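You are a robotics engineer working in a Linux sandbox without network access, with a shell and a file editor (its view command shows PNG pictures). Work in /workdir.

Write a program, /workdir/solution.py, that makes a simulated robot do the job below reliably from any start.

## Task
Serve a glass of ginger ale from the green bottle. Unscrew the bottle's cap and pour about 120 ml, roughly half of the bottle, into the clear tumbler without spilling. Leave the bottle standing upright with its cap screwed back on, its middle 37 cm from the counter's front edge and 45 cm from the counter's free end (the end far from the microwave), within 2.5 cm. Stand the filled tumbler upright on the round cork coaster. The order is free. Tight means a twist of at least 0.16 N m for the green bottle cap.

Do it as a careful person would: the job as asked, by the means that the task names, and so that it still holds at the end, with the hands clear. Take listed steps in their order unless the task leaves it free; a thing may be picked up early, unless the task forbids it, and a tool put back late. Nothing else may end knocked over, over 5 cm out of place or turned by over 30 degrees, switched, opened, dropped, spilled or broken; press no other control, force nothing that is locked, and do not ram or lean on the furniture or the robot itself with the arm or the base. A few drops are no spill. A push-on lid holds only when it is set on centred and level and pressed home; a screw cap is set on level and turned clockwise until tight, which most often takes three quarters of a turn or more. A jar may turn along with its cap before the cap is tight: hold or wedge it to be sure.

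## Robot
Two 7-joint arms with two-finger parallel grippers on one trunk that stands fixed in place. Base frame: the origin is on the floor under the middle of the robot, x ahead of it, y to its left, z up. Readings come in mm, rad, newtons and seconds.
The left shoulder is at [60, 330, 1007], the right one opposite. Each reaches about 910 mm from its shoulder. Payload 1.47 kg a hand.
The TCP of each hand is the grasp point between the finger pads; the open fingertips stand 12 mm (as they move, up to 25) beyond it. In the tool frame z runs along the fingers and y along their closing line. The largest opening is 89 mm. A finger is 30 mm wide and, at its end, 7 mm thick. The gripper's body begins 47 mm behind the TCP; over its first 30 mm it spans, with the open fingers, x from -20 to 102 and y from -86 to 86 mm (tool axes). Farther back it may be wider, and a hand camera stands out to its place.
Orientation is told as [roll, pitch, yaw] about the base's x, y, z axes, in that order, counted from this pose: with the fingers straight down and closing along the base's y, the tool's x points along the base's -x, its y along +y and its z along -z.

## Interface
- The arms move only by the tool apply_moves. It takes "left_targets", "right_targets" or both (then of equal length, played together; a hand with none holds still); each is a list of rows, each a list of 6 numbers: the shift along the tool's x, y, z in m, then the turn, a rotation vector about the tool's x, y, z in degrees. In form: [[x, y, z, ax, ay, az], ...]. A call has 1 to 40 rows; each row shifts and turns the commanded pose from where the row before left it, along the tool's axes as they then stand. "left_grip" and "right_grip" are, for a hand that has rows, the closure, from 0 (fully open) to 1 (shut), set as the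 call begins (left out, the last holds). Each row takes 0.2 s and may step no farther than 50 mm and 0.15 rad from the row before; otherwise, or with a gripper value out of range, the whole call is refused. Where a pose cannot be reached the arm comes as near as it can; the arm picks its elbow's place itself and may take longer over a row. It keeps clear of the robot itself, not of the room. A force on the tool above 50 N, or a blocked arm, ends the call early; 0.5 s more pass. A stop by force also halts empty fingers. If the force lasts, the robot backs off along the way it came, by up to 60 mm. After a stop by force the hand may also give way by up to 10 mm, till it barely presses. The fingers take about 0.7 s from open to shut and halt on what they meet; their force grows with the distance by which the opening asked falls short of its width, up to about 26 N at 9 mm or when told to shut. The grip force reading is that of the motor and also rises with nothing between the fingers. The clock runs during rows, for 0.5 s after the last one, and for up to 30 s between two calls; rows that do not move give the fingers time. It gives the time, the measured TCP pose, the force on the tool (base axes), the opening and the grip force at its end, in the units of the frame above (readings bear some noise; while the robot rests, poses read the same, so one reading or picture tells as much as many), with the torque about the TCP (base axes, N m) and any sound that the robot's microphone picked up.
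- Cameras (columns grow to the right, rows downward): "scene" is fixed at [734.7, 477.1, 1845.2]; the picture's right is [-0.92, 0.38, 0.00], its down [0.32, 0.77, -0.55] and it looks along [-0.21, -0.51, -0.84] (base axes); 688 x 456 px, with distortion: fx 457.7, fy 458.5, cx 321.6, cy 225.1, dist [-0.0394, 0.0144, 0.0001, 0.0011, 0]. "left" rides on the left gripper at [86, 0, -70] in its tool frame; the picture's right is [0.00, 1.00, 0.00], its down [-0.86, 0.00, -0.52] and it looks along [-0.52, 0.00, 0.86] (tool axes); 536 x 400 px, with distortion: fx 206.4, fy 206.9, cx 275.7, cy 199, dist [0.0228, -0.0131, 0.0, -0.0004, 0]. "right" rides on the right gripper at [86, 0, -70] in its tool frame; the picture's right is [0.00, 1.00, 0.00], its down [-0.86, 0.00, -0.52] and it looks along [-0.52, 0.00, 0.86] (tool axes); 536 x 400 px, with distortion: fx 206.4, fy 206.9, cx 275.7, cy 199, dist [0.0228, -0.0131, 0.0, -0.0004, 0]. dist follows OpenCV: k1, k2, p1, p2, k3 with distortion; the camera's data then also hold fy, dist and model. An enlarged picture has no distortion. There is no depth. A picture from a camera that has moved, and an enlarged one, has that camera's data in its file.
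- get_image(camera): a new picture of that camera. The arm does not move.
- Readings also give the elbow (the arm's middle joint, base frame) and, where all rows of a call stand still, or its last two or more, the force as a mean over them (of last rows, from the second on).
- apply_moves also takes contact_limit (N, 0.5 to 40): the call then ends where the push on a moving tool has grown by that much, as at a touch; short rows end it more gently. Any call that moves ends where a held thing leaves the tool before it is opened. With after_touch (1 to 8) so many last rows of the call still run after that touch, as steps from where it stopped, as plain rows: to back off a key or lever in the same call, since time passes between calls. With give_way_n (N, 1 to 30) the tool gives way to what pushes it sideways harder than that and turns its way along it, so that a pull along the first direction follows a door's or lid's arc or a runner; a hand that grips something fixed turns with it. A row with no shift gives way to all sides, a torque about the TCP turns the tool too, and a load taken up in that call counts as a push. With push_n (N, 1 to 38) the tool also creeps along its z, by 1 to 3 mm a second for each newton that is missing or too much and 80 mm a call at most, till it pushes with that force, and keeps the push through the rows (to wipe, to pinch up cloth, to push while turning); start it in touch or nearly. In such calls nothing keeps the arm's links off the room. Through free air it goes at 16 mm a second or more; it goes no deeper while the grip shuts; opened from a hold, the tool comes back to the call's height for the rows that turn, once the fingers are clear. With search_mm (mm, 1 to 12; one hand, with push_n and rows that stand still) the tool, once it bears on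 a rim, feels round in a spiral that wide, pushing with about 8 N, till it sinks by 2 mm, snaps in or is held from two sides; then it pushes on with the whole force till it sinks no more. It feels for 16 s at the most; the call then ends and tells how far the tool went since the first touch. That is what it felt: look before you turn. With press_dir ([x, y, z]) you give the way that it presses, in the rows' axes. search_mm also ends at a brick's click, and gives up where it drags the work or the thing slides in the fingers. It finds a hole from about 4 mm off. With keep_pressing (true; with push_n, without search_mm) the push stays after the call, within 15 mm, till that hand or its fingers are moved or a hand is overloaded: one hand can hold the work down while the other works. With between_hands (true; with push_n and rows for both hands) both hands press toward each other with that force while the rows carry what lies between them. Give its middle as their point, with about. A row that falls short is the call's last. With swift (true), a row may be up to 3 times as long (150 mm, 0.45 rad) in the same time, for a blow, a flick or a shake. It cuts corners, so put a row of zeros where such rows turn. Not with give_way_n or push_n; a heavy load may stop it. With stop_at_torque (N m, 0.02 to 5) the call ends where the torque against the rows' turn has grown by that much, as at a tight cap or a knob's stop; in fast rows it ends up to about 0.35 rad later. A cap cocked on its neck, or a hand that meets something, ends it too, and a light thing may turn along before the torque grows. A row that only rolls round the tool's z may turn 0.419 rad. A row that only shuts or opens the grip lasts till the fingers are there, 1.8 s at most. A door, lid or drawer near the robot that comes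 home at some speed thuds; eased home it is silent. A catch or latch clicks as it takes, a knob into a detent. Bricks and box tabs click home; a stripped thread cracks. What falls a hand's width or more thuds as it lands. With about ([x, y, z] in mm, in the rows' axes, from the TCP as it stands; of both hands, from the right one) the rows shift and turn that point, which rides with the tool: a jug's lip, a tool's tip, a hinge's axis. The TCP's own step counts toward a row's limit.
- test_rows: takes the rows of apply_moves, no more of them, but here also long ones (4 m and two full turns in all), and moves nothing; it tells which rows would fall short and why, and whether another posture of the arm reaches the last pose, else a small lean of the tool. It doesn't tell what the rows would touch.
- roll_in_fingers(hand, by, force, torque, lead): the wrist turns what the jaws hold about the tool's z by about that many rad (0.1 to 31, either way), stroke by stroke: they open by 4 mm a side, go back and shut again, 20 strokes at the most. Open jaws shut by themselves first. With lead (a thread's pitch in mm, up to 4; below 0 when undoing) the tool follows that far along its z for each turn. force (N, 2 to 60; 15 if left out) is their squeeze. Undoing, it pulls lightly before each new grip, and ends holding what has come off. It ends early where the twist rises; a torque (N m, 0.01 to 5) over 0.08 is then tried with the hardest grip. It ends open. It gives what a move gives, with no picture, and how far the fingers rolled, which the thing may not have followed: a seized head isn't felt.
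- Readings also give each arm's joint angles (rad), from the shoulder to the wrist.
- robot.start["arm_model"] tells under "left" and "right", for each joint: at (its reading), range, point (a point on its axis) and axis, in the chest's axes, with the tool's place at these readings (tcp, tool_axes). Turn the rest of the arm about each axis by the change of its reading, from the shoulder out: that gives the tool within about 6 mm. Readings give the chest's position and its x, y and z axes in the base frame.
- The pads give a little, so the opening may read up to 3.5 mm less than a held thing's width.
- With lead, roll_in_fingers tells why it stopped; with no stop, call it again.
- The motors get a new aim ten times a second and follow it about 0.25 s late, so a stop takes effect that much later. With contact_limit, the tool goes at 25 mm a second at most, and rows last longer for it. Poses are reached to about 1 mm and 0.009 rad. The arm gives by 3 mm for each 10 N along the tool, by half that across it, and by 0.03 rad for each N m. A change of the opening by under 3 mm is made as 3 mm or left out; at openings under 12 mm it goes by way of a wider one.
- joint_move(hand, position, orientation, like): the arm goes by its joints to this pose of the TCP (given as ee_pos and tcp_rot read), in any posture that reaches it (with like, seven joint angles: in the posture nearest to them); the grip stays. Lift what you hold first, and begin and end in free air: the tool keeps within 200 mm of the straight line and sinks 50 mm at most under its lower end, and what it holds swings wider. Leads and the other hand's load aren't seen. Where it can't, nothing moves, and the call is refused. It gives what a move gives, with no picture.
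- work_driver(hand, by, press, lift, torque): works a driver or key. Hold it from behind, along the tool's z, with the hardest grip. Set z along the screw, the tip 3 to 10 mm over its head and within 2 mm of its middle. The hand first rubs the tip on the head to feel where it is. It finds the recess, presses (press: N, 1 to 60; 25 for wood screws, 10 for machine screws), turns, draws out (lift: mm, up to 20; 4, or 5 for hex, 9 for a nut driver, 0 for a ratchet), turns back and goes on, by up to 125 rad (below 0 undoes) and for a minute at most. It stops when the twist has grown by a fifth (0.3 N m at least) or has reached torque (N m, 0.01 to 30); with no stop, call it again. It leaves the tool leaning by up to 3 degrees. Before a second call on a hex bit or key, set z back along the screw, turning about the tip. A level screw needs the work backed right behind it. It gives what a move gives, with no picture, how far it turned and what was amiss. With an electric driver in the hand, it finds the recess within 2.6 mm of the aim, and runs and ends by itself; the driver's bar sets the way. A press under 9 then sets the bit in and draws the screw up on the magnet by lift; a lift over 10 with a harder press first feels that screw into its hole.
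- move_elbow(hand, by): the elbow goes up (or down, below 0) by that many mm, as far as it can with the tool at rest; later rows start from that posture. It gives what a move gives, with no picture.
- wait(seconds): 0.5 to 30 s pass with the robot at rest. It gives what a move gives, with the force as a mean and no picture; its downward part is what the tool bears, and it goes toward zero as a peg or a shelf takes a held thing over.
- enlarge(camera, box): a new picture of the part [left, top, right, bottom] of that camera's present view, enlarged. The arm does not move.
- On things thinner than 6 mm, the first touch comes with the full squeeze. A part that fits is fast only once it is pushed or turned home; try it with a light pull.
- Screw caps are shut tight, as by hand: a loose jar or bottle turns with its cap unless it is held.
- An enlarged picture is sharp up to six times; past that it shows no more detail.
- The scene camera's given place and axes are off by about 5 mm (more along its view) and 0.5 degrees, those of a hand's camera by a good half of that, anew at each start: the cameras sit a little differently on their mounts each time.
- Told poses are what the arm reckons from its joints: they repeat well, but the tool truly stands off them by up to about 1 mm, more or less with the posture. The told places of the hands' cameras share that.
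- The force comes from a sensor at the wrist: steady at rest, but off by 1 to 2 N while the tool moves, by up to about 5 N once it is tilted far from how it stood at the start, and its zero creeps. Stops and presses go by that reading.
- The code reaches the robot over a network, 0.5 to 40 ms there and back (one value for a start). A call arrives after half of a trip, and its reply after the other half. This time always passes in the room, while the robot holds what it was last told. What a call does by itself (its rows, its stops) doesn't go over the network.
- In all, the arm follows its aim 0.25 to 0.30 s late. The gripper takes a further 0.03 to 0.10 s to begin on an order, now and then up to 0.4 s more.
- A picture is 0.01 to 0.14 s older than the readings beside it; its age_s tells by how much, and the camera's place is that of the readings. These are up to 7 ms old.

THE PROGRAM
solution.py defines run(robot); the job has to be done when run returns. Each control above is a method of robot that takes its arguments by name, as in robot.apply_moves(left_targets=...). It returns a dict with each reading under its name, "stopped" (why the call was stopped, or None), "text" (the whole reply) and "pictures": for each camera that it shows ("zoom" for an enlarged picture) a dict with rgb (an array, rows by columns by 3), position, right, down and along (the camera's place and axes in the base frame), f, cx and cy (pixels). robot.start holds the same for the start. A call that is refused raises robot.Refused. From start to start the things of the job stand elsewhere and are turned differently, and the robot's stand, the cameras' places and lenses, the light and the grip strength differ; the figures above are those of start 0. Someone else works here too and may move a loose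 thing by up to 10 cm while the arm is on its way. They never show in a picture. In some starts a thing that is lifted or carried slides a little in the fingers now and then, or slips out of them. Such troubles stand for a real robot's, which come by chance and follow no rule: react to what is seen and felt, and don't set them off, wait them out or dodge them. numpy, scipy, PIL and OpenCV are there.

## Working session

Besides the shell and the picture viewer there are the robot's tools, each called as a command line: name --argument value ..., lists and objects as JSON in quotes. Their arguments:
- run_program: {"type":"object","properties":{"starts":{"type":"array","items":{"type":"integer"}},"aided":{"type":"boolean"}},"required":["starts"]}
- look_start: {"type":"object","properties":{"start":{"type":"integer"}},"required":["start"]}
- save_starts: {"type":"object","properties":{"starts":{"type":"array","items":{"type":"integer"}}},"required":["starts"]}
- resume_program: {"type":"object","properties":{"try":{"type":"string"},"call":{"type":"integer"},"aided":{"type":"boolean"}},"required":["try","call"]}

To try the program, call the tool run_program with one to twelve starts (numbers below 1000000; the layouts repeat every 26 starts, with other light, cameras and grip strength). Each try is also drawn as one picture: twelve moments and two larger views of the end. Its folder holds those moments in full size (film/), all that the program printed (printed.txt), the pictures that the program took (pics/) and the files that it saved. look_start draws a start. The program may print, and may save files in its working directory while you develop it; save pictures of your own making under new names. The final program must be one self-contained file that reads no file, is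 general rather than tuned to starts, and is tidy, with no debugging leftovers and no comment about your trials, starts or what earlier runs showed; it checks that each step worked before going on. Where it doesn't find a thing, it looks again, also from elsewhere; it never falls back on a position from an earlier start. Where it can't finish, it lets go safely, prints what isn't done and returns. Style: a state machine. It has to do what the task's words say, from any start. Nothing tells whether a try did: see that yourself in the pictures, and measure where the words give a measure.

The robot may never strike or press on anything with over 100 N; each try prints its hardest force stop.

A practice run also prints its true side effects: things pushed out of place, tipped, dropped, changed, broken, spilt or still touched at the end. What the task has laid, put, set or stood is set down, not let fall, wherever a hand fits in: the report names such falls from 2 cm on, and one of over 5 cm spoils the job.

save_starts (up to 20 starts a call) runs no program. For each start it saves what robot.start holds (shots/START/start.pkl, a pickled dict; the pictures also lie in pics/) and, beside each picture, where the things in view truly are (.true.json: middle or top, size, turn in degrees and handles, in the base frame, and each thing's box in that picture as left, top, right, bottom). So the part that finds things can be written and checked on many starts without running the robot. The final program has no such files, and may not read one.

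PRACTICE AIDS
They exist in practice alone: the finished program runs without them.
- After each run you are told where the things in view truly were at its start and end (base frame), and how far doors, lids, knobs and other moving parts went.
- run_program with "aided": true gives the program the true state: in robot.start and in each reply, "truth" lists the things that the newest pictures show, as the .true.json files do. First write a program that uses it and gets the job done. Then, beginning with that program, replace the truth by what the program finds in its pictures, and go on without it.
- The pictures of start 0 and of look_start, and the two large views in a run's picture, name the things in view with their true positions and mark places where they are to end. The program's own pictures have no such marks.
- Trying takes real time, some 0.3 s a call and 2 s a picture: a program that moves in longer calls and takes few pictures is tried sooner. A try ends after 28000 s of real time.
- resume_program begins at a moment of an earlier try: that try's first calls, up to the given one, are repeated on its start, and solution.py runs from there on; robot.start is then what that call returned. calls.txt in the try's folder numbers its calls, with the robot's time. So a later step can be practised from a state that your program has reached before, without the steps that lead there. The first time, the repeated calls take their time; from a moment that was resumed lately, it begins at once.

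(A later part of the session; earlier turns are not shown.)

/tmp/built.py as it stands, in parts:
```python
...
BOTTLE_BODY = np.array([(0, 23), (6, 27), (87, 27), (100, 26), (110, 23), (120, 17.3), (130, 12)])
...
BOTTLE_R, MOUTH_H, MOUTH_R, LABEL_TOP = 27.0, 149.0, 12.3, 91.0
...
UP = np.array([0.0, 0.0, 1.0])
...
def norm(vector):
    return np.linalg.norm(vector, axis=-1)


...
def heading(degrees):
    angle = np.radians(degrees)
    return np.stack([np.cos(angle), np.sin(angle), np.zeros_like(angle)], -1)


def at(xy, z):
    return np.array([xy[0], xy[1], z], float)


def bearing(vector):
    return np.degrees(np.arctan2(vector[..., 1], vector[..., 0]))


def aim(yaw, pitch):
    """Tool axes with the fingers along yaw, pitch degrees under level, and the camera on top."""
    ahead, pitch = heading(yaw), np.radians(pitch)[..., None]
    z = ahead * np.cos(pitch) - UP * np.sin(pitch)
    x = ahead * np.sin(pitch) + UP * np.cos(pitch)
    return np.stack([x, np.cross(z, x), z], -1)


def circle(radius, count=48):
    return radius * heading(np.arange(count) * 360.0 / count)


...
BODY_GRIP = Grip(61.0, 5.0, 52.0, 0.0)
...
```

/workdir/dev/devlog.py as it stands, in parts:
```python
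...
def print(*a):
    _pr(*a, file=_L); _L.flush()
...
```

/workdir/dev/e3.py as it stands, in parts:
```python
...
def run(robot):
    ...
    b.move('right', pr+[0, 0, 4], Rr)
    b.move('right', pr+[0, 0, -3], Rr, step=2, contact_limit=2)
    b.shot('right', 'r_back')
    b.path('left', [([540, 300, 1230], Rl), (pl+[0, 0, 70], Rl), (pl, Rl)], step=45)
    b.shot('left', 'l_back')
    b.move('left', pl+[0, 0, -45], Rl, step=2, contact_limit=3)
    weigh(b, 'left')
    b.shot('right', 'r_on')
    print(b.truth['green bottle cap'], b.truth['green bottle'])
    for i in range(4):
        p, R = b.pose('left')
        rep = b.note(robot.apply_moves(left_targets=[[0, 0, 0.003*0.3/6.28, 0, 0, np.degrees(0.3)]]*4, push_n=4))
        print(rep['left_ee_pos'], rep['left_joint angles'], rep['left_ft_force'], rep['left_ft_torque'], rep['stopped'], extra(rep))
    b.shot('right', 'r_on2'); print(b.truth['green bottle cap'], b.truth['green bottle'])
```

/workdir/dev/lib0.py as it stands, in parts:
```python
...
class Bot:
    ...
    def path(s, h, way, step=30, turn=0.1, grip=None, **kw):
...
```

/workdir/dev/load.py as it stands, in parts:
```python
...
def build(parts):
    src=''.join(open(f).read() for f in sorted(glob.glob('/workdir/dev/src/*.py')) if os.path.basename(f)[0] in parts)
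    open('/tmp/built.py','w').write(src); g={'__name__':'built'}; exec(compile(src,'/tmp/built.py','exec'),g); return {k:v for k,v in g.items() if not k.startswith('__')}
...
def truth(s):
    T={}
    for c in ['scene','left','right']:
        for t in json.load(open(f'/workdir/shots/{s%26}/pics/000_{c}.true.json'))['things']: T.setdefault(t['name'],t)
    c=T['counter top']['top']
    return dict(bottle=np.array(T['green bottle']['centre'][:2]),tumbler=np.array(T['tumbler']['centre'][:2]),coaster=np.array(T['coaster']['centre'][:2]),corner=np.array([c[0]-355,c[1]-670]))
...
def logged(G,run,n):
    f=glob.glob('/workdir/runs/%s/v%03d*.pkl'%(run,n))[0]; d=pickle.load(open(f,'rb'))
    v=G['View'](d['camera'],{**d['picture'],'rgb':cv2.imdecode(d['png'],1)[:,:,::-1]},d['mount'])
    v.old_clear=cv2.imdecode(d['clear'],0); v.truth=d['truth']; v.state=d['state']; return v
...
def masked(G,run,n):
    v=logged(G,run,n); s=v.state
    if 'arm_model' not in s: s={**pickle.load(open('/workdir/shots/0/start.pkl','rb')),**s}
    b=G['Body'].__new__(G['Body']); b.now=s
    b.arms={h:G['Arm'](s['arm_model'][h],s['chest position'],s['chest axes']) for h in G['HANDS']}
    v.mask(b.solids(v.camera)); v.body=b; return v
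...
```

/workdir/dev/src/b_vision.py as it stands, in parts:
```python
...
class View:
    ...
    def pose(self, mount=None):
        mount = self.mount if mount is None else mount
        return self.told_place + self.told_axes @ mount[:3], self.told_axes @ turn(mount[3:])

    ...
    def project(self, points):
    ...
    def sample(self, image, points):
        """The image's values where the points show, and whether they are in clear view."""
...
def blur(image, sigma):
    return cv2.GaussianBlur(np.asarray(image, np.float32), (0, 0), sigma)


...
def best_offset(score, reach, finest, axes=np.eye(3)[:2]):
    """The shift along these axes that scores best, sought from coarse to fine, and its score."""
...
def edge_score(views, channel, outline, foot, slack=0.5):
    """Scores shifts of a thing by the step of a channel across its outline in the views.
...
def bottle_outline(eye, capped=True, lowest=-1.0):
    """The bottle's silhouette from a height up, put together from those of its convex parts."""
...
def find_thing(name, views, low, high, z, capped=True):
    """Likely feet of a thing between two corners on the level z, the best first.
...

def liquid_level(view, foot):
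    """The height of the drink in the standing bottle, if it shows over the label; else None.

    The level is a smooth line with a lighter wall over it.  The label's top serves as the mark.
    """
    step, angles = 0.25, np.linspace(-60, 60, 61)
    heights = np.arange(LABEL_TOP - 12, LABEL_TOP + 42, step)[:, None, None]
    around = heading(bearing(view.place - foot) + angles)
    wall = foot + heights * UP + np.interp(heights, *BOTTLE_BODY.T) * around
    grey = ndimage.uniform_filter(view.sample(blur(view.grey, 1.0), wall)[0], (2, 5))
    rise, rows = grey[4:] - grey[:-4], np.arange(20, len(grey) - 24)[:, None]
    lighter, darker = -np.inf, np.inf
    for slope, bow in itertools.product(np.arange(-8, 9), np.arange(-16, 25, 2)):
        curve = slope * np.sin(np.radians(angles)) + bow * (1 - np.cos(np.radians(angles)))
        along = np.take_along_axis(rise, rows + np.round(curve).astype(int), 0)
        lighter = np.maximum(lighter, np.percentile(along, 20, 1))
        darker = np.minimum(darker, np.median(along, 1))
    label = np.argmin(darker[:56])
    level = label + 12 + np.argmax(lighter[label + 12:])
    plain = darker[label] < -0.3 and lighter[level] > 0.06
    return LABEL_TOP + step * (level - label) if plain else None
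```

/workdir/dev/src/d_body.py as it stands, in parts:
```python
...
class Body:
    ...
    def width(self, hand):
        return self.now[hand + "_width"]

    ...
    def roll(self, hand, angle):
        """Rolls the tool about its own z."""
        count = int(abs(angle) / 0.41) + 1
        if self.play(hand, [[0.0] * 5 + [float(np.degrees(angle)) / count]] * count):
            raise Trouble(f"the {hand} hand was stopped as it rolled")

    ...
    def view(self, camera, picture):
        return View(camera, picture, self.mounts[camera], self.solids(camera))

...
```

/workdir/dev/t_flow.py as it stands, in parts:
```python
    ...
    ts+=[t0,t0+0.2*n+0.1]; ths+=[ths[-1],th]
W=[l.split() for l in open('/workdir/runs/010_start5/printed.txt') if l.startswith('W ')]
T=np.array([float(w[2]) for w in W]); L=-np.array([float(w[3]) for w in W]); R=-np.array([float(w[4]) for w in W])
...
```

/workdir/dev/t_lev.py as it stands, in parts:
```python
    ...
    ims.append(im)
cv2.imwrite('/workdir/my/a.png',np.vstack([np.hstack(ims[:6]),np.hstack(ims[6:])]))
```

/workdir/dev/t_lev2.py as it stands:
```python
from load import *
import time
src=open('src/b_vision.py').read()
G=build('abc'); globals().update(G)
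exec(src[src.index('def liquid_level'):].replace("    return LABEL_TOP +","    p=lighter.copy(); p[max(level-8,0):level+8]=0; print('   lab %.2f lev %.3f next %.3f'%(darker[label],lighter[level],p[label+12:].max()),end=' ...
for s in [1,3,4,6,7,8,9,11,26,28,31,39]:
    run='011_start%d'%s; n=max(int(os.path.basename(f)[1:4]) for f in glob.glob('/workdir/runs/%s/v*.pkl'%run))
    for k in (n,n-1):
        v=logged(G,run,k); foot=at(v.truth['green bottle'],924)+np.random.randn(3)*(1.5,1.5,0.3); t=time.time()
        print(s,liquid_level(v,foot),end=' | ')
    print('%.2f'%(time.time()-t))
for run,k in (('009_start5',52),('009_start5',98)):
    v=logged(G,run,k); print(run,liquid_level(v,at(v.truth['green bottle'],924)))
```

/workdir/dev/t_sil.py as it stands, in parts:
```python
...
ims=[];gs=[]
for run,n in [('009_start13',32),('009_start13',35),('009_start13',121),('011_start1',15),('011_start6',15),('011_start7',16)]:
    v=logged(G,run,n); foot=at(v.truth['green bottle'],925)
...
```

```bash
cd /workdir/dev; cat > t_lev3.py <<'E'
from load import *
G=build('abc'); globals().update(G)
def prof(view, foot, mode, q, A):
    step, angles = 0.25, np.linspace(-A, A, 61)
    heights = np.arange(LABEL_TOP - 12, LABEL_TOP + 42, step)[:, None, None]
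    around = heading(bearing(view.place - foot) + angles)
    wall = foot + heights * UP + np.interp(heights, *BOTTLE_BODY.T) * around
    g = ndimage.uniform_filter(view.sample(blur(view.grey, 0.8), wall)[0], (2, 5))
    r=lambda k: np.roll(g,-k,0)
    f=[g-r(-4), np.minimum(g-r(-3),3*(g-r(3))), 2*g-r(-3)-r(3), g-r(-3)-2*np.abs(r(-3)-r(-7)), g-r(-3)-np.maximum(r(5)-g,0)*2-np.maximum(r(-3)-r(-7),0)*2, np.minimum(g-r(-3),0.06+2*(g-r(4)))][mode]
    rows=np.arange(20, len(g) - 24)[:, None]; L=-np.inf
    for slope, bow in itertools.product(np.arange(-8, 9), np.arange(-16, 25, 2)):
        curve = slope * np.sin(np.radians(angles)) + bow * (1 - np.cos(np.radians(angles)))
        L = np.maximum(L, np.percentile(np.take_along_axis(f, rows + np.round(curve).astype(int), 0), q, 1))
    return heights[rows[:,0],0,0],L
V=[]
np.random.seed(0)
for s in [1,3,4,6,7,8,9,11,26,28,31,39]:
    run='011_start%d'%s; n=max(int(os.path.basename(f)[1:4]) for f in glob.glob('/workdir/runs/%s/v*.pkl'%run))
    v=logged(G,run,n); V.append((v,at(v.truth['green bottle'],924)+np.random.randn(3)*(1.5,1.5,0.3)))
for A in (50,60):
  for q in (25,40):
    for mode in range(6):
        out=[]
        for v,f in V:
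            h,p=prof(v,f,mode,q,A); T=np.abs(h-106.3)<2.2; out.append((p[T].max(),p[~T&(h>95)].max()))
        o=np.array(out); print(A,q,mode,'true min %.3f mean %.3f false max %.3f mean %.3f margin %.3f'%(o[:,0].min(),o[:,0].mean(),o[:,1].max(),o[:,1].mean(),(o[:,0]-o[:,1]).min()))
E
python3 t_lev3.py
```

```text
50 25 0 true min 0.117 mean 0.160 false max 0.212 mean 0.123 margin -0.071
50 25 1 true min 0.024 mean 0.099 false max 0.035 mean -0.000 margin -0.011
50 25 2 true min 0.169 mean 0.213 false max 0.161 mean 0.074 margin 0.016
50 25 3 true min -0.032 mean 0.032 false max -0.001 mean -0.008 margin -0.029
50 25 4 true min 0.039 mean 0.107 false max 0.062 mean -0.009 margin 0.042
50 25 5 true min 0.063 mean 0.112 false max 0.056 mean 0.028 margin 0.021
50 40 0 true min 0.154 mean 0.186 false max 0.290 mean 0.182 margin -0.136
50 40 1 true min 0.064 mean 0.136 false max 0.077 mean 0.020 margin -0.013
50 40 2 true min 0.206 mean 0.243 false max 0.213 mean 0.135 margin 0.008
50 40 3 true min 0.028 mean 0.107 false max 0.099 mean 0.032 margin -0.044
50 40 4 true min 0.090 mean 0.150 false max 0.129 mean 0.013 margin 0.007
50 40 5 true min 0.098 mean 0.149 false max 0.106 mean 0.049 margin -0.008
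60 25 0 true min 0.093 mean 0.151 false max 0.184 mean 0.097 margin -0.041
60 25 1 true min -0.015 mean 0.079 false max 0.039 mean -0.002 margin -0.032
60 25 2 true min 0.121 mean 0.190 false max 0.146 mean 0.065 margin -0.006
60 25 3 true min -0.032 mean 0.016 false max -0.001 mean -0.010 margin -0.023
60 25 4 true min -0.044 mean 0.062 false max 0.052 mean -0.010 margin -0.024
60 25 5 true min 0.002 mean 0.095 false max 0.067 mean 0.026 margin -0.009
60 40 0 true min 0.146 mean 0.178 false max 0.276 mean 0.158 margin -0.115
60 40 1 true min 0.050 mean 0.129 false max 0.067 mean 0.016 margin -0.017
60 40 2 true min 0.177 mean 0.232 false max 0.186 mean 0.112 margin 0.000
60 40 3 true min 0.060 mean 0.093 false max 0.091 mean 0.016 margin -0.010
60 40 4 true min 0.060 mean 0.140 false max 0.131 mean 0.009 margin -0.009
60 40 5 true min 0.083 mean 0.143 false max 0.094 mean 0.047 margin -0.011
```

```bash
cd /workdir/dev; python3 - <<'E'
s=open('src/b_vision.py').read()
s=s[:s.index('def liquid_level')]+'''def liquid_level(view, foot):
    """The height of the drink in the standing bottle, if it shows over the label; else None.

    The level is a smooth line where the wall gets lighter at once, not by degrees as in a
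    reflection.  The label's top, where it gets darker, serves as the mark to measure from.
    """
    step, angles = 0.25, np.linspace(-50, 50, 61)
    heights = np.arange(LABEL_TOP - 14, LABEL_TOP + 42, step)[:, None, None]
    around = heading(bearing(view.place - foot) + angles)
    wall = foot + heights * UP + np.interp(heights, *BOTTLE_BODY.T) * around
    grey = ndimage.uniform_filter(view.sample(blur(view.grey, 0.8), wall)[0], (2, 5))
    under, rise, over = grey[4:-8] - grey[:-12], grey[7:-5] - grey[4:-8], grey[12:] - grey[7:-5]
    sharp = rise - 2 * np.maximum(under, 0) - 2 * np.maximum(over, 0)
    rows, lighter, darker = np.arange(16, len(rise) - 16)[:, None], -np.inf, np.inf
    for slope, bow in itertools.product(np.arange(-8, 9), np.arange(-16, 25, 2)):
        curve = slope * np.sin(np.radians(angles)) + bow * (1 - np.cos(np.radians(angles)))
        line = rows + np.round(curve).astype(int)
        lighter = np.maximum(lighter, np.percentile(np.take_along_axis(sharp, line, 0), 25, 1))
        darker = np.minimum(darker, np.take_along_axis(rise, line, 0).mean(1))
    label = np.argmin(darker[:64])
    level = label + 12 + np.argmax(lighter[label + 12:])
    plain = darker[label] < -0.25 and lighter[level] > 0.025
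    return LABEL_TOP + step * (level - label) if plain else None
'''
open('src/b_vision.py','w').write(s)
E
python3 t_lev2.py
cat > t_hand.py <<'E'
from load import *
import time
G=build('abcd'); globals().update(G)
def in_hand(view, place, axes, capped):
    upright = aim(0.0, BODY_GRIP.pitch)
    view = copy.copy(view); spin = upright @ axes.T
    view.told_place = BODY_GRIP.height * UP + spin @ (view.told_place - place)
    view.told_axes = spin @ view.told_axes
    foot = np.zeros(3)
    for reach, k in ((36, (0, 2)), (6, (0, 1, 2))):
        outline = functools.partial(bottle_outline, capped=capped, lowest=95)
        shift, score = best_offset(edge_score([view], "green", outline, foot, 1.0), reach, 0.4, np.eye(3)[list(k)] * np.array([[0.4, 1, 1]]))
        foot = foot + shift
    return foot, score
for run,ns in (('009_start5',(66,69,72,79,93)),('010_start5',(78,87,92,99,109)),('012_start0',range(40,70)),('009_start0',range(44,60)),('009_start2',range(40,80)),('009_start13',range(40,80))):
    for n in ns:
        if not glob.glob('/workdir/runs/%s/v%03d_right.pkl'%(run,n)): continue
        v=masked(G,run,n); b=v.body
        if abs(b.width('right')-52)>4 or v.rgb.shape[1]!=536 or v.focal[0]>260: continue
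        p,a=b.pose('right'); t=time.time()
        capped=norm(v.truth['green bottle cap']-v.truth['green bottle'])<76
        f,s=in_hand(v,p,a,capped)
        tr=aim(0.0,5.0)@a.T@(v.truth['green bottle']-p)+(61-74.5)*UP
        print(run,n,capped,f,'%.2f'%s,'truth',tr,'%.2fs'%(time.time()-t))
E
python3 t_hand.py
```

```text
   lab -0.50 lev 0.073 next 0.000 1 105.0 |    lab -0.43 lev 0.051 next 0.000 1 104.0 | 0.32
   lab -0.60 lev 0.154 next 0.000 3 104.0 |    lab -0.51 lev 0.103 next 0.000 3 104.25 | 0.31
   lab -0.55 lev 0.127 next 0.000 4 105.5 |    lab -0.44 lev 0.100 next 0.000 4 104.25 | 0.23
   lab -0.53 lev 0.109 next 0.027 6 104.25 |    lab -0.42 lev 0.020 next 0.018 6 None | 0.25
   lab -0.50 lev 0.103 next 0.000 7 105.25 |    lab -0.39 lev 0.065 next 0.000 7 104.25 | 0.21
   lab -0.57 lev 0.106 next 0.000 8 105.25 |    lab -0.47 lev 0.105 next 0.000 8 104.5 | 0.23
   lab -0.53 lev 0.121 next 0.000 9 105.25 |    lab -0.41 lev 0.053 next 0.000 9 104.25 | 0.25
   lab -0.49 lev 0.038 next 0.000 11 104.0 |    lab -0.41 lev -0.020 next 0.000 11 None | 0.24
   lab -0.54 lev 0.076 next 0.000 26 105.0 |    lab -0.46 lev 0.074 next 0.000 26 104.25 | 0.25
   lab -0.49 lev 0.035 next 0.000 28 104.0 |    lab -0.46 lev 0.072 next 0.000 28 104.25 | 0.25
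   lab -0.54 lev 0.049 next 0.000 31 103.5 |    lab -0.45 lev -0.028 next 0.000 31 None | 0.26
   lab -0.56 lev 0.136 next 0.007 39 105.25 |    lab -0.41 lev 0.108 next 0.000 39 104.5 | 0.24
   lab -0.45 lev -0.002 next 0.000 009_start5 None
   lab -0.45 lev 0.001 next 0.000 009_start5 None
009_start5 66 False [ 1.56 -1.78 -1.03] 0.51 truth [2.14 0.23 1.41] 0.25s
009_start5 69 False [ 3.52 -1.03 -0.68] 0.51 truth [2.55 0.17 1.4 ] 0.25s
009_start5 72 False [ 3.06 -1.2  -0.17] 0.62 truth [2.42 0.51 1.02] 0.23s
009_start5 79 False [ 1.91 -1.65 -1.35] 0.51 truth [2.19 0.15 0.3 ] 0.21s
009_start5 93 True [ 1.16 -0.92 -0.17] 0.67 truth [ 2.09 -0.19  1.4 ] 0.23s
010_start5 78 False [ 4.08 -1.2  -0.49] 0.49 truth [2.5  0.06 0.9 ] 0.21s
010_start5 87 False [ 1.98 -1.37  0.56] 0.65 truth [ 2.45 -0.08  0.35] 0.23s
010_start5 92 False [-12.3   -1.65 -16.93] 0.34 truth [ 2.77 -0.41  0.49] 0.21s
010_start5 99 False [ -4.11   0.9  -12.71] 0.32 truth [2.16 0.21 1.26] 0.24s
010_start5 109 False [13.77 -1.48  0.83] 0.52 truth [2.3  0.23 1.15] 0.22s
012_start0 51 False [ -4.79  -0.45 -19.97] 0.61 truth [  4.46   0.7  -24.21] 0.22s
012_start0 54 False [ -3.85  -0.75 -20.59] 0.60 truth [  4.17   0.58 -24.31] 0.23s
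012_start0 57 False [ -5.46  -0.45 -19.57] 0.61 truth [  4.04   0.03 -24.01] 0.23s
012_start0 60 False [ -4.5   -0.45 -19.89] 0.61 truth [  4.7    0.6  -24.11] 0.23s
012_start0 63 False [ -4.2   -0.45 -20.08] 0.61 truth [  4.24   0.71 -24.11] 0.25s
012_start0 66 False [ -4.97  -0.28 -19.78] 0.61 truth [  5.08   0.28 -24.1 ] 0.20s
012_start0 69 False [ -4.95  -0.62 -19.89] 0.61 truth [  4.05   0.31 -24.01] 0.23s
009_start0 45 False [-0.45 -0.28  3.83] 0.56 truth [-1.29  0.29  3.1 ] 0.19s
009_start0 48 False [-20.34  -0.92 -24.62] 0.56 truth [  7.34   0.18 -24.13] 0.27s
009_start0 51 False [-20.88  -1.37 -24.62] 0.53 truth [  7.59  -0.78 -24.63] 0.25s
009_start0 58 False [ 2.58 -0.17  3.09] 0.57 truth [2.49 0.92 2.4 ] 0.30s
009_start2 63 False [-5.29  0.75  0.51] 0.46 truth [-4.31  0.51  1.98] 0.28s
009_start2 66 False [-4.18  0.17  1.03] 0.50 truth [-4.78 -0.27  2.01] 0.30s
009_start2 69 False [-3.27 -0.45  0.19] 0.58 truth [-4.18  0.33  1.05] 0.25s
009_start2 76 False [-2.84  0.75  0.7 ] 0.47 truth [-2.48 -0.03  1.9 ] 0.20s
```

```bash
cd /workdir/dev; cat > t_hand2.py <<'E'
exec(open('t_hand.py').read().split('for run,ns')[0])
ims=[]
for run,n in (('010_start5',92),('010_start5',99),('010_start5',109),('012_start0',51),('009_start0',48),('009_start5',66)):
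    v=masked(G,run,n); p,a=v.body.pose('right')
    upright = aim(0.0, BODY_GRIP.pitch); spin = upright @ a.T
    f,s=in_hand(v,p,a,False)
    v.told_place = BODY_GRIP.height * UP + spin @ (v.told_place - p); v.told_axes = spin @ v.told_axes
    im=np.hstack([v.rgb[:,150:400,::-1],np.dstack([(v.green*255).astype(np.uint8)]*3)[:,150:400]]).copy()
    for foot,col in ((f,(0,0,255)),(np.array([2.3,-1.2,0]),(255,0,0))):
        pts,nr=bottle_outline(v.place-foot,False,95)
        for q in v.project(pts+foot):
            for o in (0,250): cv2.circle(im,(int(q[0])-150+o,int(q[1])),1,col,-1)
        print(n,foot,[edge_score([v],'green',functools.partial(bottle_outline,capped=False,lowest=95),foot,1.0)(np.zeros((1,3)),st)[0].round(2) for st in (0.5,2,3.6)])
    ims.append(im)
cv2.imwrite('/workdir/my/a.png',np.vstack([np.hstack(ims[:3]),np.hstack(ims[3:])]))
E
python3 t_hand2.py
```

```text
92 [-12.3   -1.65 -16.93] [np.float64(0.34), np.float64(0.44), np.float64(0.5)]
92 [ 2.3 -1.2  0. ] [np.float64(0.5), np.float64(0.45), np.float64(0.47)]
99 [ -4.11   0.9  -12.71] [np.float64(0.32), np.float64(0.43), np.float64(0.52)]
99 [ 2.3 -1.2  0. ] [np.float64(0.45), np.float64(0.47), np.float64(0.56)]
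109 [13.77 -1.48  0.83] [np.float64(0.51), np.float64(0.62), np.float64(0.65)]
109 [ 2.3 -1.2  0. ] [np.float64(0.5), np.float64(0.58), np.float64(0.63)]
51 [ -4.79  -0.45 -19.97] [np.float64(0.61), np.float64(0.77), np.float64(0.84)]
51 [ 2.3 -1.2  0. ] [np.float64(0.01), np.float64(0.06), np.float64(0.14)]
48 [-20.34  -0.92 -24.62] [np.float64(0.56), np.float64(0.72), np.float64(0.74)]
48 [ 2.3 -1.2  0. ] [np.float64(0.0), np.float64(0.0), np.float64(0.06)]
66 [ 1.56 -1.78 -1.03] [np.float64(0.52), np.float64(0.68), np.float64(0.75)]
66 [ 2.3 -1.2  0. ] [np.float64(0.4), np.float64(0.6), np.float64(0.72)]
```

View /workdir/my/a.png

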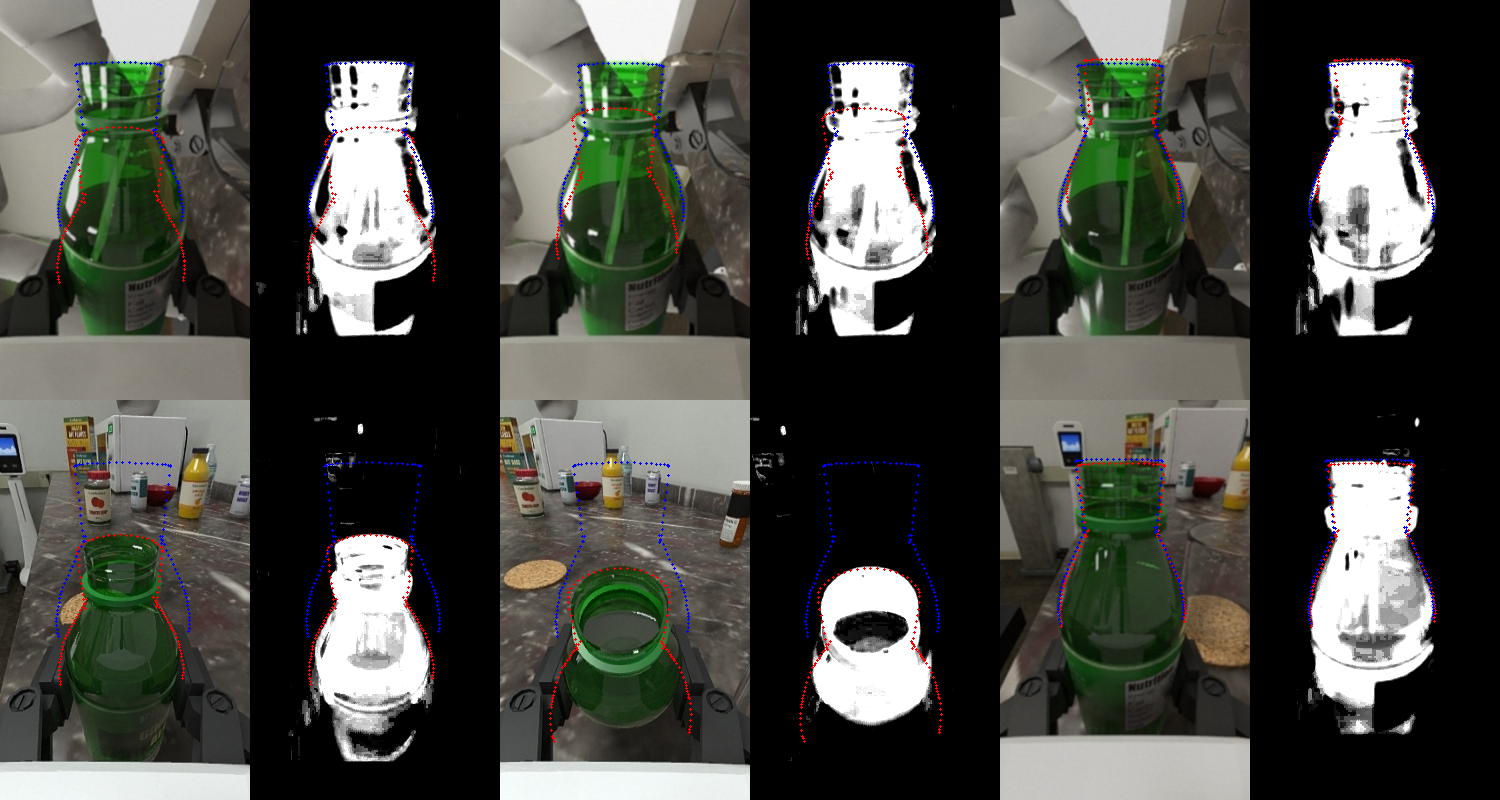

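```bash
cd /workdir/dev; python3 - <<'E'
s=open('t_hand.py').read()
s=s.replace("    foot = np.zeros(3)\n","    foot = np.zeros(3)\n    view.green = cv2.morphologyEx(view.green, cv2.MORPH_CLOSE, np.ones((15, 15)))\n")
s=s.replace("range(40,70)","range(40,55)")
open('t_hand.py','w').write(s)
E
python3 t_hand.py
```

```text
009_start5 66 False [ 3.42 -1.65 -0.98] 0.51 truth [2.14 0.23 1.41] 0.36s
009_start5 69 False [ 2.88 -1.03 -0.51] 0.51 truth [2.55 0.17 1.4 ] 0.31s
009_start5 72 False [ 3.36 -1.2   0.  ] 0.62 truth [2.42 0.51 1.02] 0.29s
009_start5 79 False [ 3.9  -1.48 -1.13] 0.50 truth [2.19 0.15 0.3 ] 0.28s
009_start5 93 True [ 1.09 -0.92  0.  ] 0.67 truth [ 2.09 -0.19  1.4 ] 0.26s
010_start5 78 False [ 3.06 -1.37 -0.32] 0.50 truth [2.5  0.06 0.9 ] 0.22s
010_start5 87 False [ 2.69 -1.37  0.49] 0.65 truth [ 2.45 -0.08  0.35] 0.23s
010_start5 92 False [-0.36 -1.95  0.37] 0.57 truth [ 2.77 -0.41  0.49] 0.23s
010_start5 99 False [ 1.17 -1.2   0.69] 0.56 truth [2.16 0.21 1.26] 0.27s
010_start5 109 False [ 0.71 -1.37  0.88] 0.60 truth [2.3  0.23 1.15] 0.28s
012_start0 51 False [ -5.76  -0.62 -19.57] 0.62 truth [  4.46   0.7  -24.21] 0.33s
012_start0 54 False [ -5.73  -0.92 -19.8 ] 0.62 truth [  4.17   0.58 -24.31] 0.35s
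009_start0 45 False [-0.87 -0.28  3.83] 0.59 truth [-1.29  0.29  3.1 ] 0.29s
009_start0 48 False [-20.34  -0.92 -24.62] 0.50 truth [  7.34   0.18 -24.13] 0.34s
009_start0 51 False [-19.2   -1.2  -25.18] 0.46 truth [  7.59  -0.78 -24.63] 0.34s
009_start0 58 False [ 2.46 -0.17  3.28] 0.60 truth [2.49 0.92 2.4 ] 0.35s
009_start2 63 False [-5.6   0.75  0.7 ] 0.51 truth [-4.31  0.51  1.98] 0.31s
009_start2 66 False [-4.41  0.28  1.03] 0.53 truth [-4.78 -0.27  2.01] 0.31s
009_start2 69 False [-3.29 -0.45  0.32] 0.58 truth [-4.18  0.33  1.05] 0.32s
009_start2 76 False [-3.52  0.92  1.01] 0.52 truth [-2.48 -0.03  1.9 ] 0.34s
```

```bash
cd /workdir/dev; cat > t_close.py <<'E'
from load import *
import time
G=build('abcd'); globals().update(G)
for run in ('009_start5','009_start0','009_start2','009_start13','008_start0','008_start2','008_start5','008_start13','012_start0'):
    for f in sorted(glob.glob('/workdir/runs/%s/v*.pkl'%run)):
        n=int(os.path.basename(f)[1:4]); cam=f[:-4].split('_')[-1]
        if cam=='scene' or n<12: continue
        try: v=masked(G,run,n)
        except Exception as e: continue
        b=v.body; p,a=b.pose(cam)
        if v.focal[0]>260: continue
        for name,tn,h,ws in (('bottle','green bottle',74.5,(52,30)),('tumbler','tumbler',46,(79,))):
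            if tn not in v.truth: continue
            foot=v.truth[tn]-(h+1)*UP
            if norm((foot-p)[:2])>15 or min(abs(b.width(cam)-w) for w in ws)>4 or abs(a[2,1])>0.1: continue
            capped='green bottle cap' not in v.truth or norm(v.truth['green bottle cap']-v.truth['green bottle'])<76
            t=time.time(); r=find_thing(name,[v],foot[:2]-25+(6,-5),foot[:2]+26+(6,-5),foot[2],capped)
            print(run,n,name,capped,'pitch %.0f'%np.degrees(np.arcsin(-a[2,2])),[((f-foot)[:2].round(1).tolist(),round(float(s),2)) for f,s in r[:2]],'%.2f'%(time.time()-t))
E
python3 t_close.py
```

```text
009_start5 21 tumbler True pitch 30 [([1.3, -0.2], 2.25), ([29.0, -2.7], 0.19)] 0.09
009_start5 39 bottle True pitch 25 [([0.6, 0.1], 1.68), ([11.7, -5.1], 0.62)] 0.12
009_start5 41 bottle True pitch 25 [([1.7, -1.7], 1.46)] 0.07
009_start5 66 bottle False pitch 5 [([2.3, -0.5], 1.32), ([2.4, -1.9], 1.16)] 0.17
009_start5 69 bottle False pitch 5 [([1.6, -0.3], 1.27), ([1.9, -2.7], 1.2)] 0.16
009_start5 79 bottle False pitch 5 [([1.9, 0.1], 1.47), ([2.1, -0.9], 1.24)] 0.17
009_start5 85 bottle False pitch 5 [([1.9, 0.5], 1.55), ([2.1, -1.6], 1.3)] 0.17
009_start5 87 bottle False pitch 5 [([1.1, -2.8], 1.18), ([1.3, -0.2], 1.16)] 0.19
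009_start5 89 bottle True pitch 5 [([1.8, 0.2], 1.22), ([2.4, -1.6], 1.01)] 0.19
009_start5 93 bottle True pitch 5 [([1.1, -0.6], 1.8), ([1.2, -2.4], 1.63)] 0.25
009_start5 109 bottle True pitch 5 [([1.7, -0.7], 1.73), ([0.6, -5.9], 1.59)] 0.21
009_start5 111 bottle True pitch 5 [([1.1, -2.3], 1.64), ([-0.5, -4.6], 1.53)] 0.18
009_start0 20 bottle True pitch 65 [([-0.3, -0.3], 1.59), ([-1.1, 0.2], 0.91)] 0.14
009_start0 22 bottle True pitch 65 [([-0.4, -3.3], 1.26)] 0.10
009_start0 45 bottle False pitch 5 [([1.3, 0.9], 1.3), ([-0.1, -4.6], 1.09)] 0.19
009_start0 48 bottle False pitch 5 [([-12.7, -24.5], 1.95), ([-12.9, -25.0], 1.92)] 0.18
009_start0 58 bottle False pitch 5 [([1.6, 1.3], 1.2), ([-1.0, -7.9], 1.09)] 0.18
009_start0 64 bottle False pitch 5 [([1.4, 1.1], 1.27), ([-1.0, -7.5], 1.08)] 0.17
009_start0 66 bottle False pitch 5 [([1.6, 0.5], 1.29), ([-0.4, -6.9], 1.19)] 0.18
009_start0 68 bottle True pitch 5 [([1.2, 1.2], 1.49), ([-1.6, -7.1], 0.9)] 0.19
009_start0 72 bottle True pitch 5 [([1.1, 1.1], 1.48), ([-1.2, -6.4], 1.25)] 0.19
009_start0 87 tumbler True pitch 70 [([-15.2, -31.5], 0.53), ([-8.5, -15.8], 0.42)] 0.08
009_start0 104 bottle True pitch 5 [([1.5, 1.0], 1.12), ([0.7, -7.4], 0.8)] 0.18
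009_start0 106 bottle True pitch 5 [([0.9, -0.5], 1.39), ([-1.9, -2.1], 1.29)] 0.19
009_start2 20 tumbler True pitch 30 [([-1.6, -0.3], 1.97), ([-1.2, -13.0], 0.38)] 0.08
009_start2 22 tumbler True pitch 30 [([-1.7, 0.5], 2.54), ([15.3, 5.8], 0.21)] 0.08
009_start2 37 bottle True pitch 5 [([-0.9, -2.4], 1.47)] 0.10
009_start2 39 bottle True pitch 5 [([0.2, -2.0], 1.52), ([-1.7, -8.4], 1.32)] 0.18
009_start2 63 bottle False pitch 5 [([-3.2, -7.4], 1.29), ([-1.0, -1.9], 1.23)] 0.14
009_start2 66 bottle False pitch 5 [([-0.4, 0.6], 1.35), ([-2.3, -5.7], 1.28)] 0.18
009_start2 76 bottle False pitch 5 [([-1.4, -2.2], 1.32), ([-2.8, -5.8], 1.24)] 0.18
009_start2 82 bottle False pitch 5 [([-1.6, -2.6], 1.38), ([-2.8, -5.3], 1.23)] 0.17
009_start2 84 bottle False pitch 6 [([-1.4, -3.5], 1.01), ([-2.6, -5.9], 0.87)] 0.17
009_start2 86 bottle True pitch 5 [([-1.0, -2.0], 1.1), ([-2.8, -5.9], 0.96)] 0.16
009_start2 90 bottle True pitch 5 [([-0.3, -2.0], 1.64), ([-2.6, -5.6], 1.33)] 0.20
009_start2 109 tumbler True pitch 30 [([-0.8, -0.2], 2.36), ([31.2, 18.7], 0.38)] 0.10
009_start2 127 bottle True pitch 45 [([-1.6, -1.5], 1.66)] 0.04
009_start2 129 bottle True pitch 45 [([-1.3, -1.1], 1.69)] 0.03
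009_start13 20 tumbler True pitch 30 [([-0.8, -0.5], 2.48), ([28.7, -30.0], 0.34)] 0.08
009_start13 94 bottle True pitch 5 [([-1.5, -2.2], 1.52), ([-1.7, -2.1], 1.31)] 0.17
009_start13 96 bottle True pitch 5 [([-0.5, 0.6], 1.69), ([-1.8, -3.8], 1.2)] 0.18
009_start13 135 bottle False pitch 5 [([-0.3, 1.1], 1.44), ([-1.2, -6.0], 1.21)] 0.19
009_start13 138 bottle False pitch 5 [([-0.1, 0.8], 1.4), ([-0.3, -2.4], 1.09)] 0.17
009_start13 148 bottle False pitch 5 [([0.1, 0.6], 1.47), ([-0.4, -2.9], 1.12)] 0.18
009_start13 154 bottle False pitch 5 [([0.1, 0.5], 1.52), ([-0.6, -2.9], 1.14)] 0.19
009_start13 156 bottle False pitch 5 [([-0.5, 0.8], 1.11), ([-1.6, -6.2], 1.0)] 0.23
009_start13 158 bottle True pitch 5 [([-0.1, 0.6], 1.24), ([-0.9, -6.0], 0.97)] 0.17
009_start13 162 bottle True pitch 5 [([-0.1, -0.3], 1.71), ([-1.2, -6.0], 1.36)] 0.18
009_start13 337 bottle True pitch 5 [([0.1, -0.7], 1.66), ([-1.1, -5.4], 1.29)] 0.18
009_start13 339 bottle True pitch 5 [([-1.4, -1.2], 1.3), ([-2.8, -3.4], 1.09)] 0.19
012_start0 51 bottle False pitch 5 [([2.0, 4.8], 1.13), ([-1.0, -7.9], 0.93)] 0.18
012_start0 54 bottle False pitch 5 [([2.0, 3.5], 1.16), ([-0.8, -9.3], 0.92)] 0.17
012_start0 57 bottle False pitch 5 [([1.2, 5.1], 1.11), ([-2.1, -8.0], 0.98)] 0.16
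012_start0 60 bottle False pitch 5 [([1.9, 4.3], 1.11), ([-1.6, -8.8], 0.93)] 0.17
012_start0 63 bottle False pitch 5 [([2.0, 4.4], 1.13), ([-1.0, -8.0], 0.93)] 0.18
012_start0 66 bottle False pitch 5 [([1.4, 3.9], 1.1), ([-1.8, -9.3], 0.94)] 0.18
012_start0 69 bottle False pitch 5 [([1.6, 4.1], 1.14), ([-1.8, -11.0], 0.92)] 0.18
012_start0 72 bottle False pitch 5 [([1.4, 4.1], 1.13), ([-2.1, -10.9], 0.95)] 0.17
012_start0 75 bottle False pitch 5 [([2.0, 4.3], 1.14), ([-1.9, -10.1], 0.94)] 0.18
```

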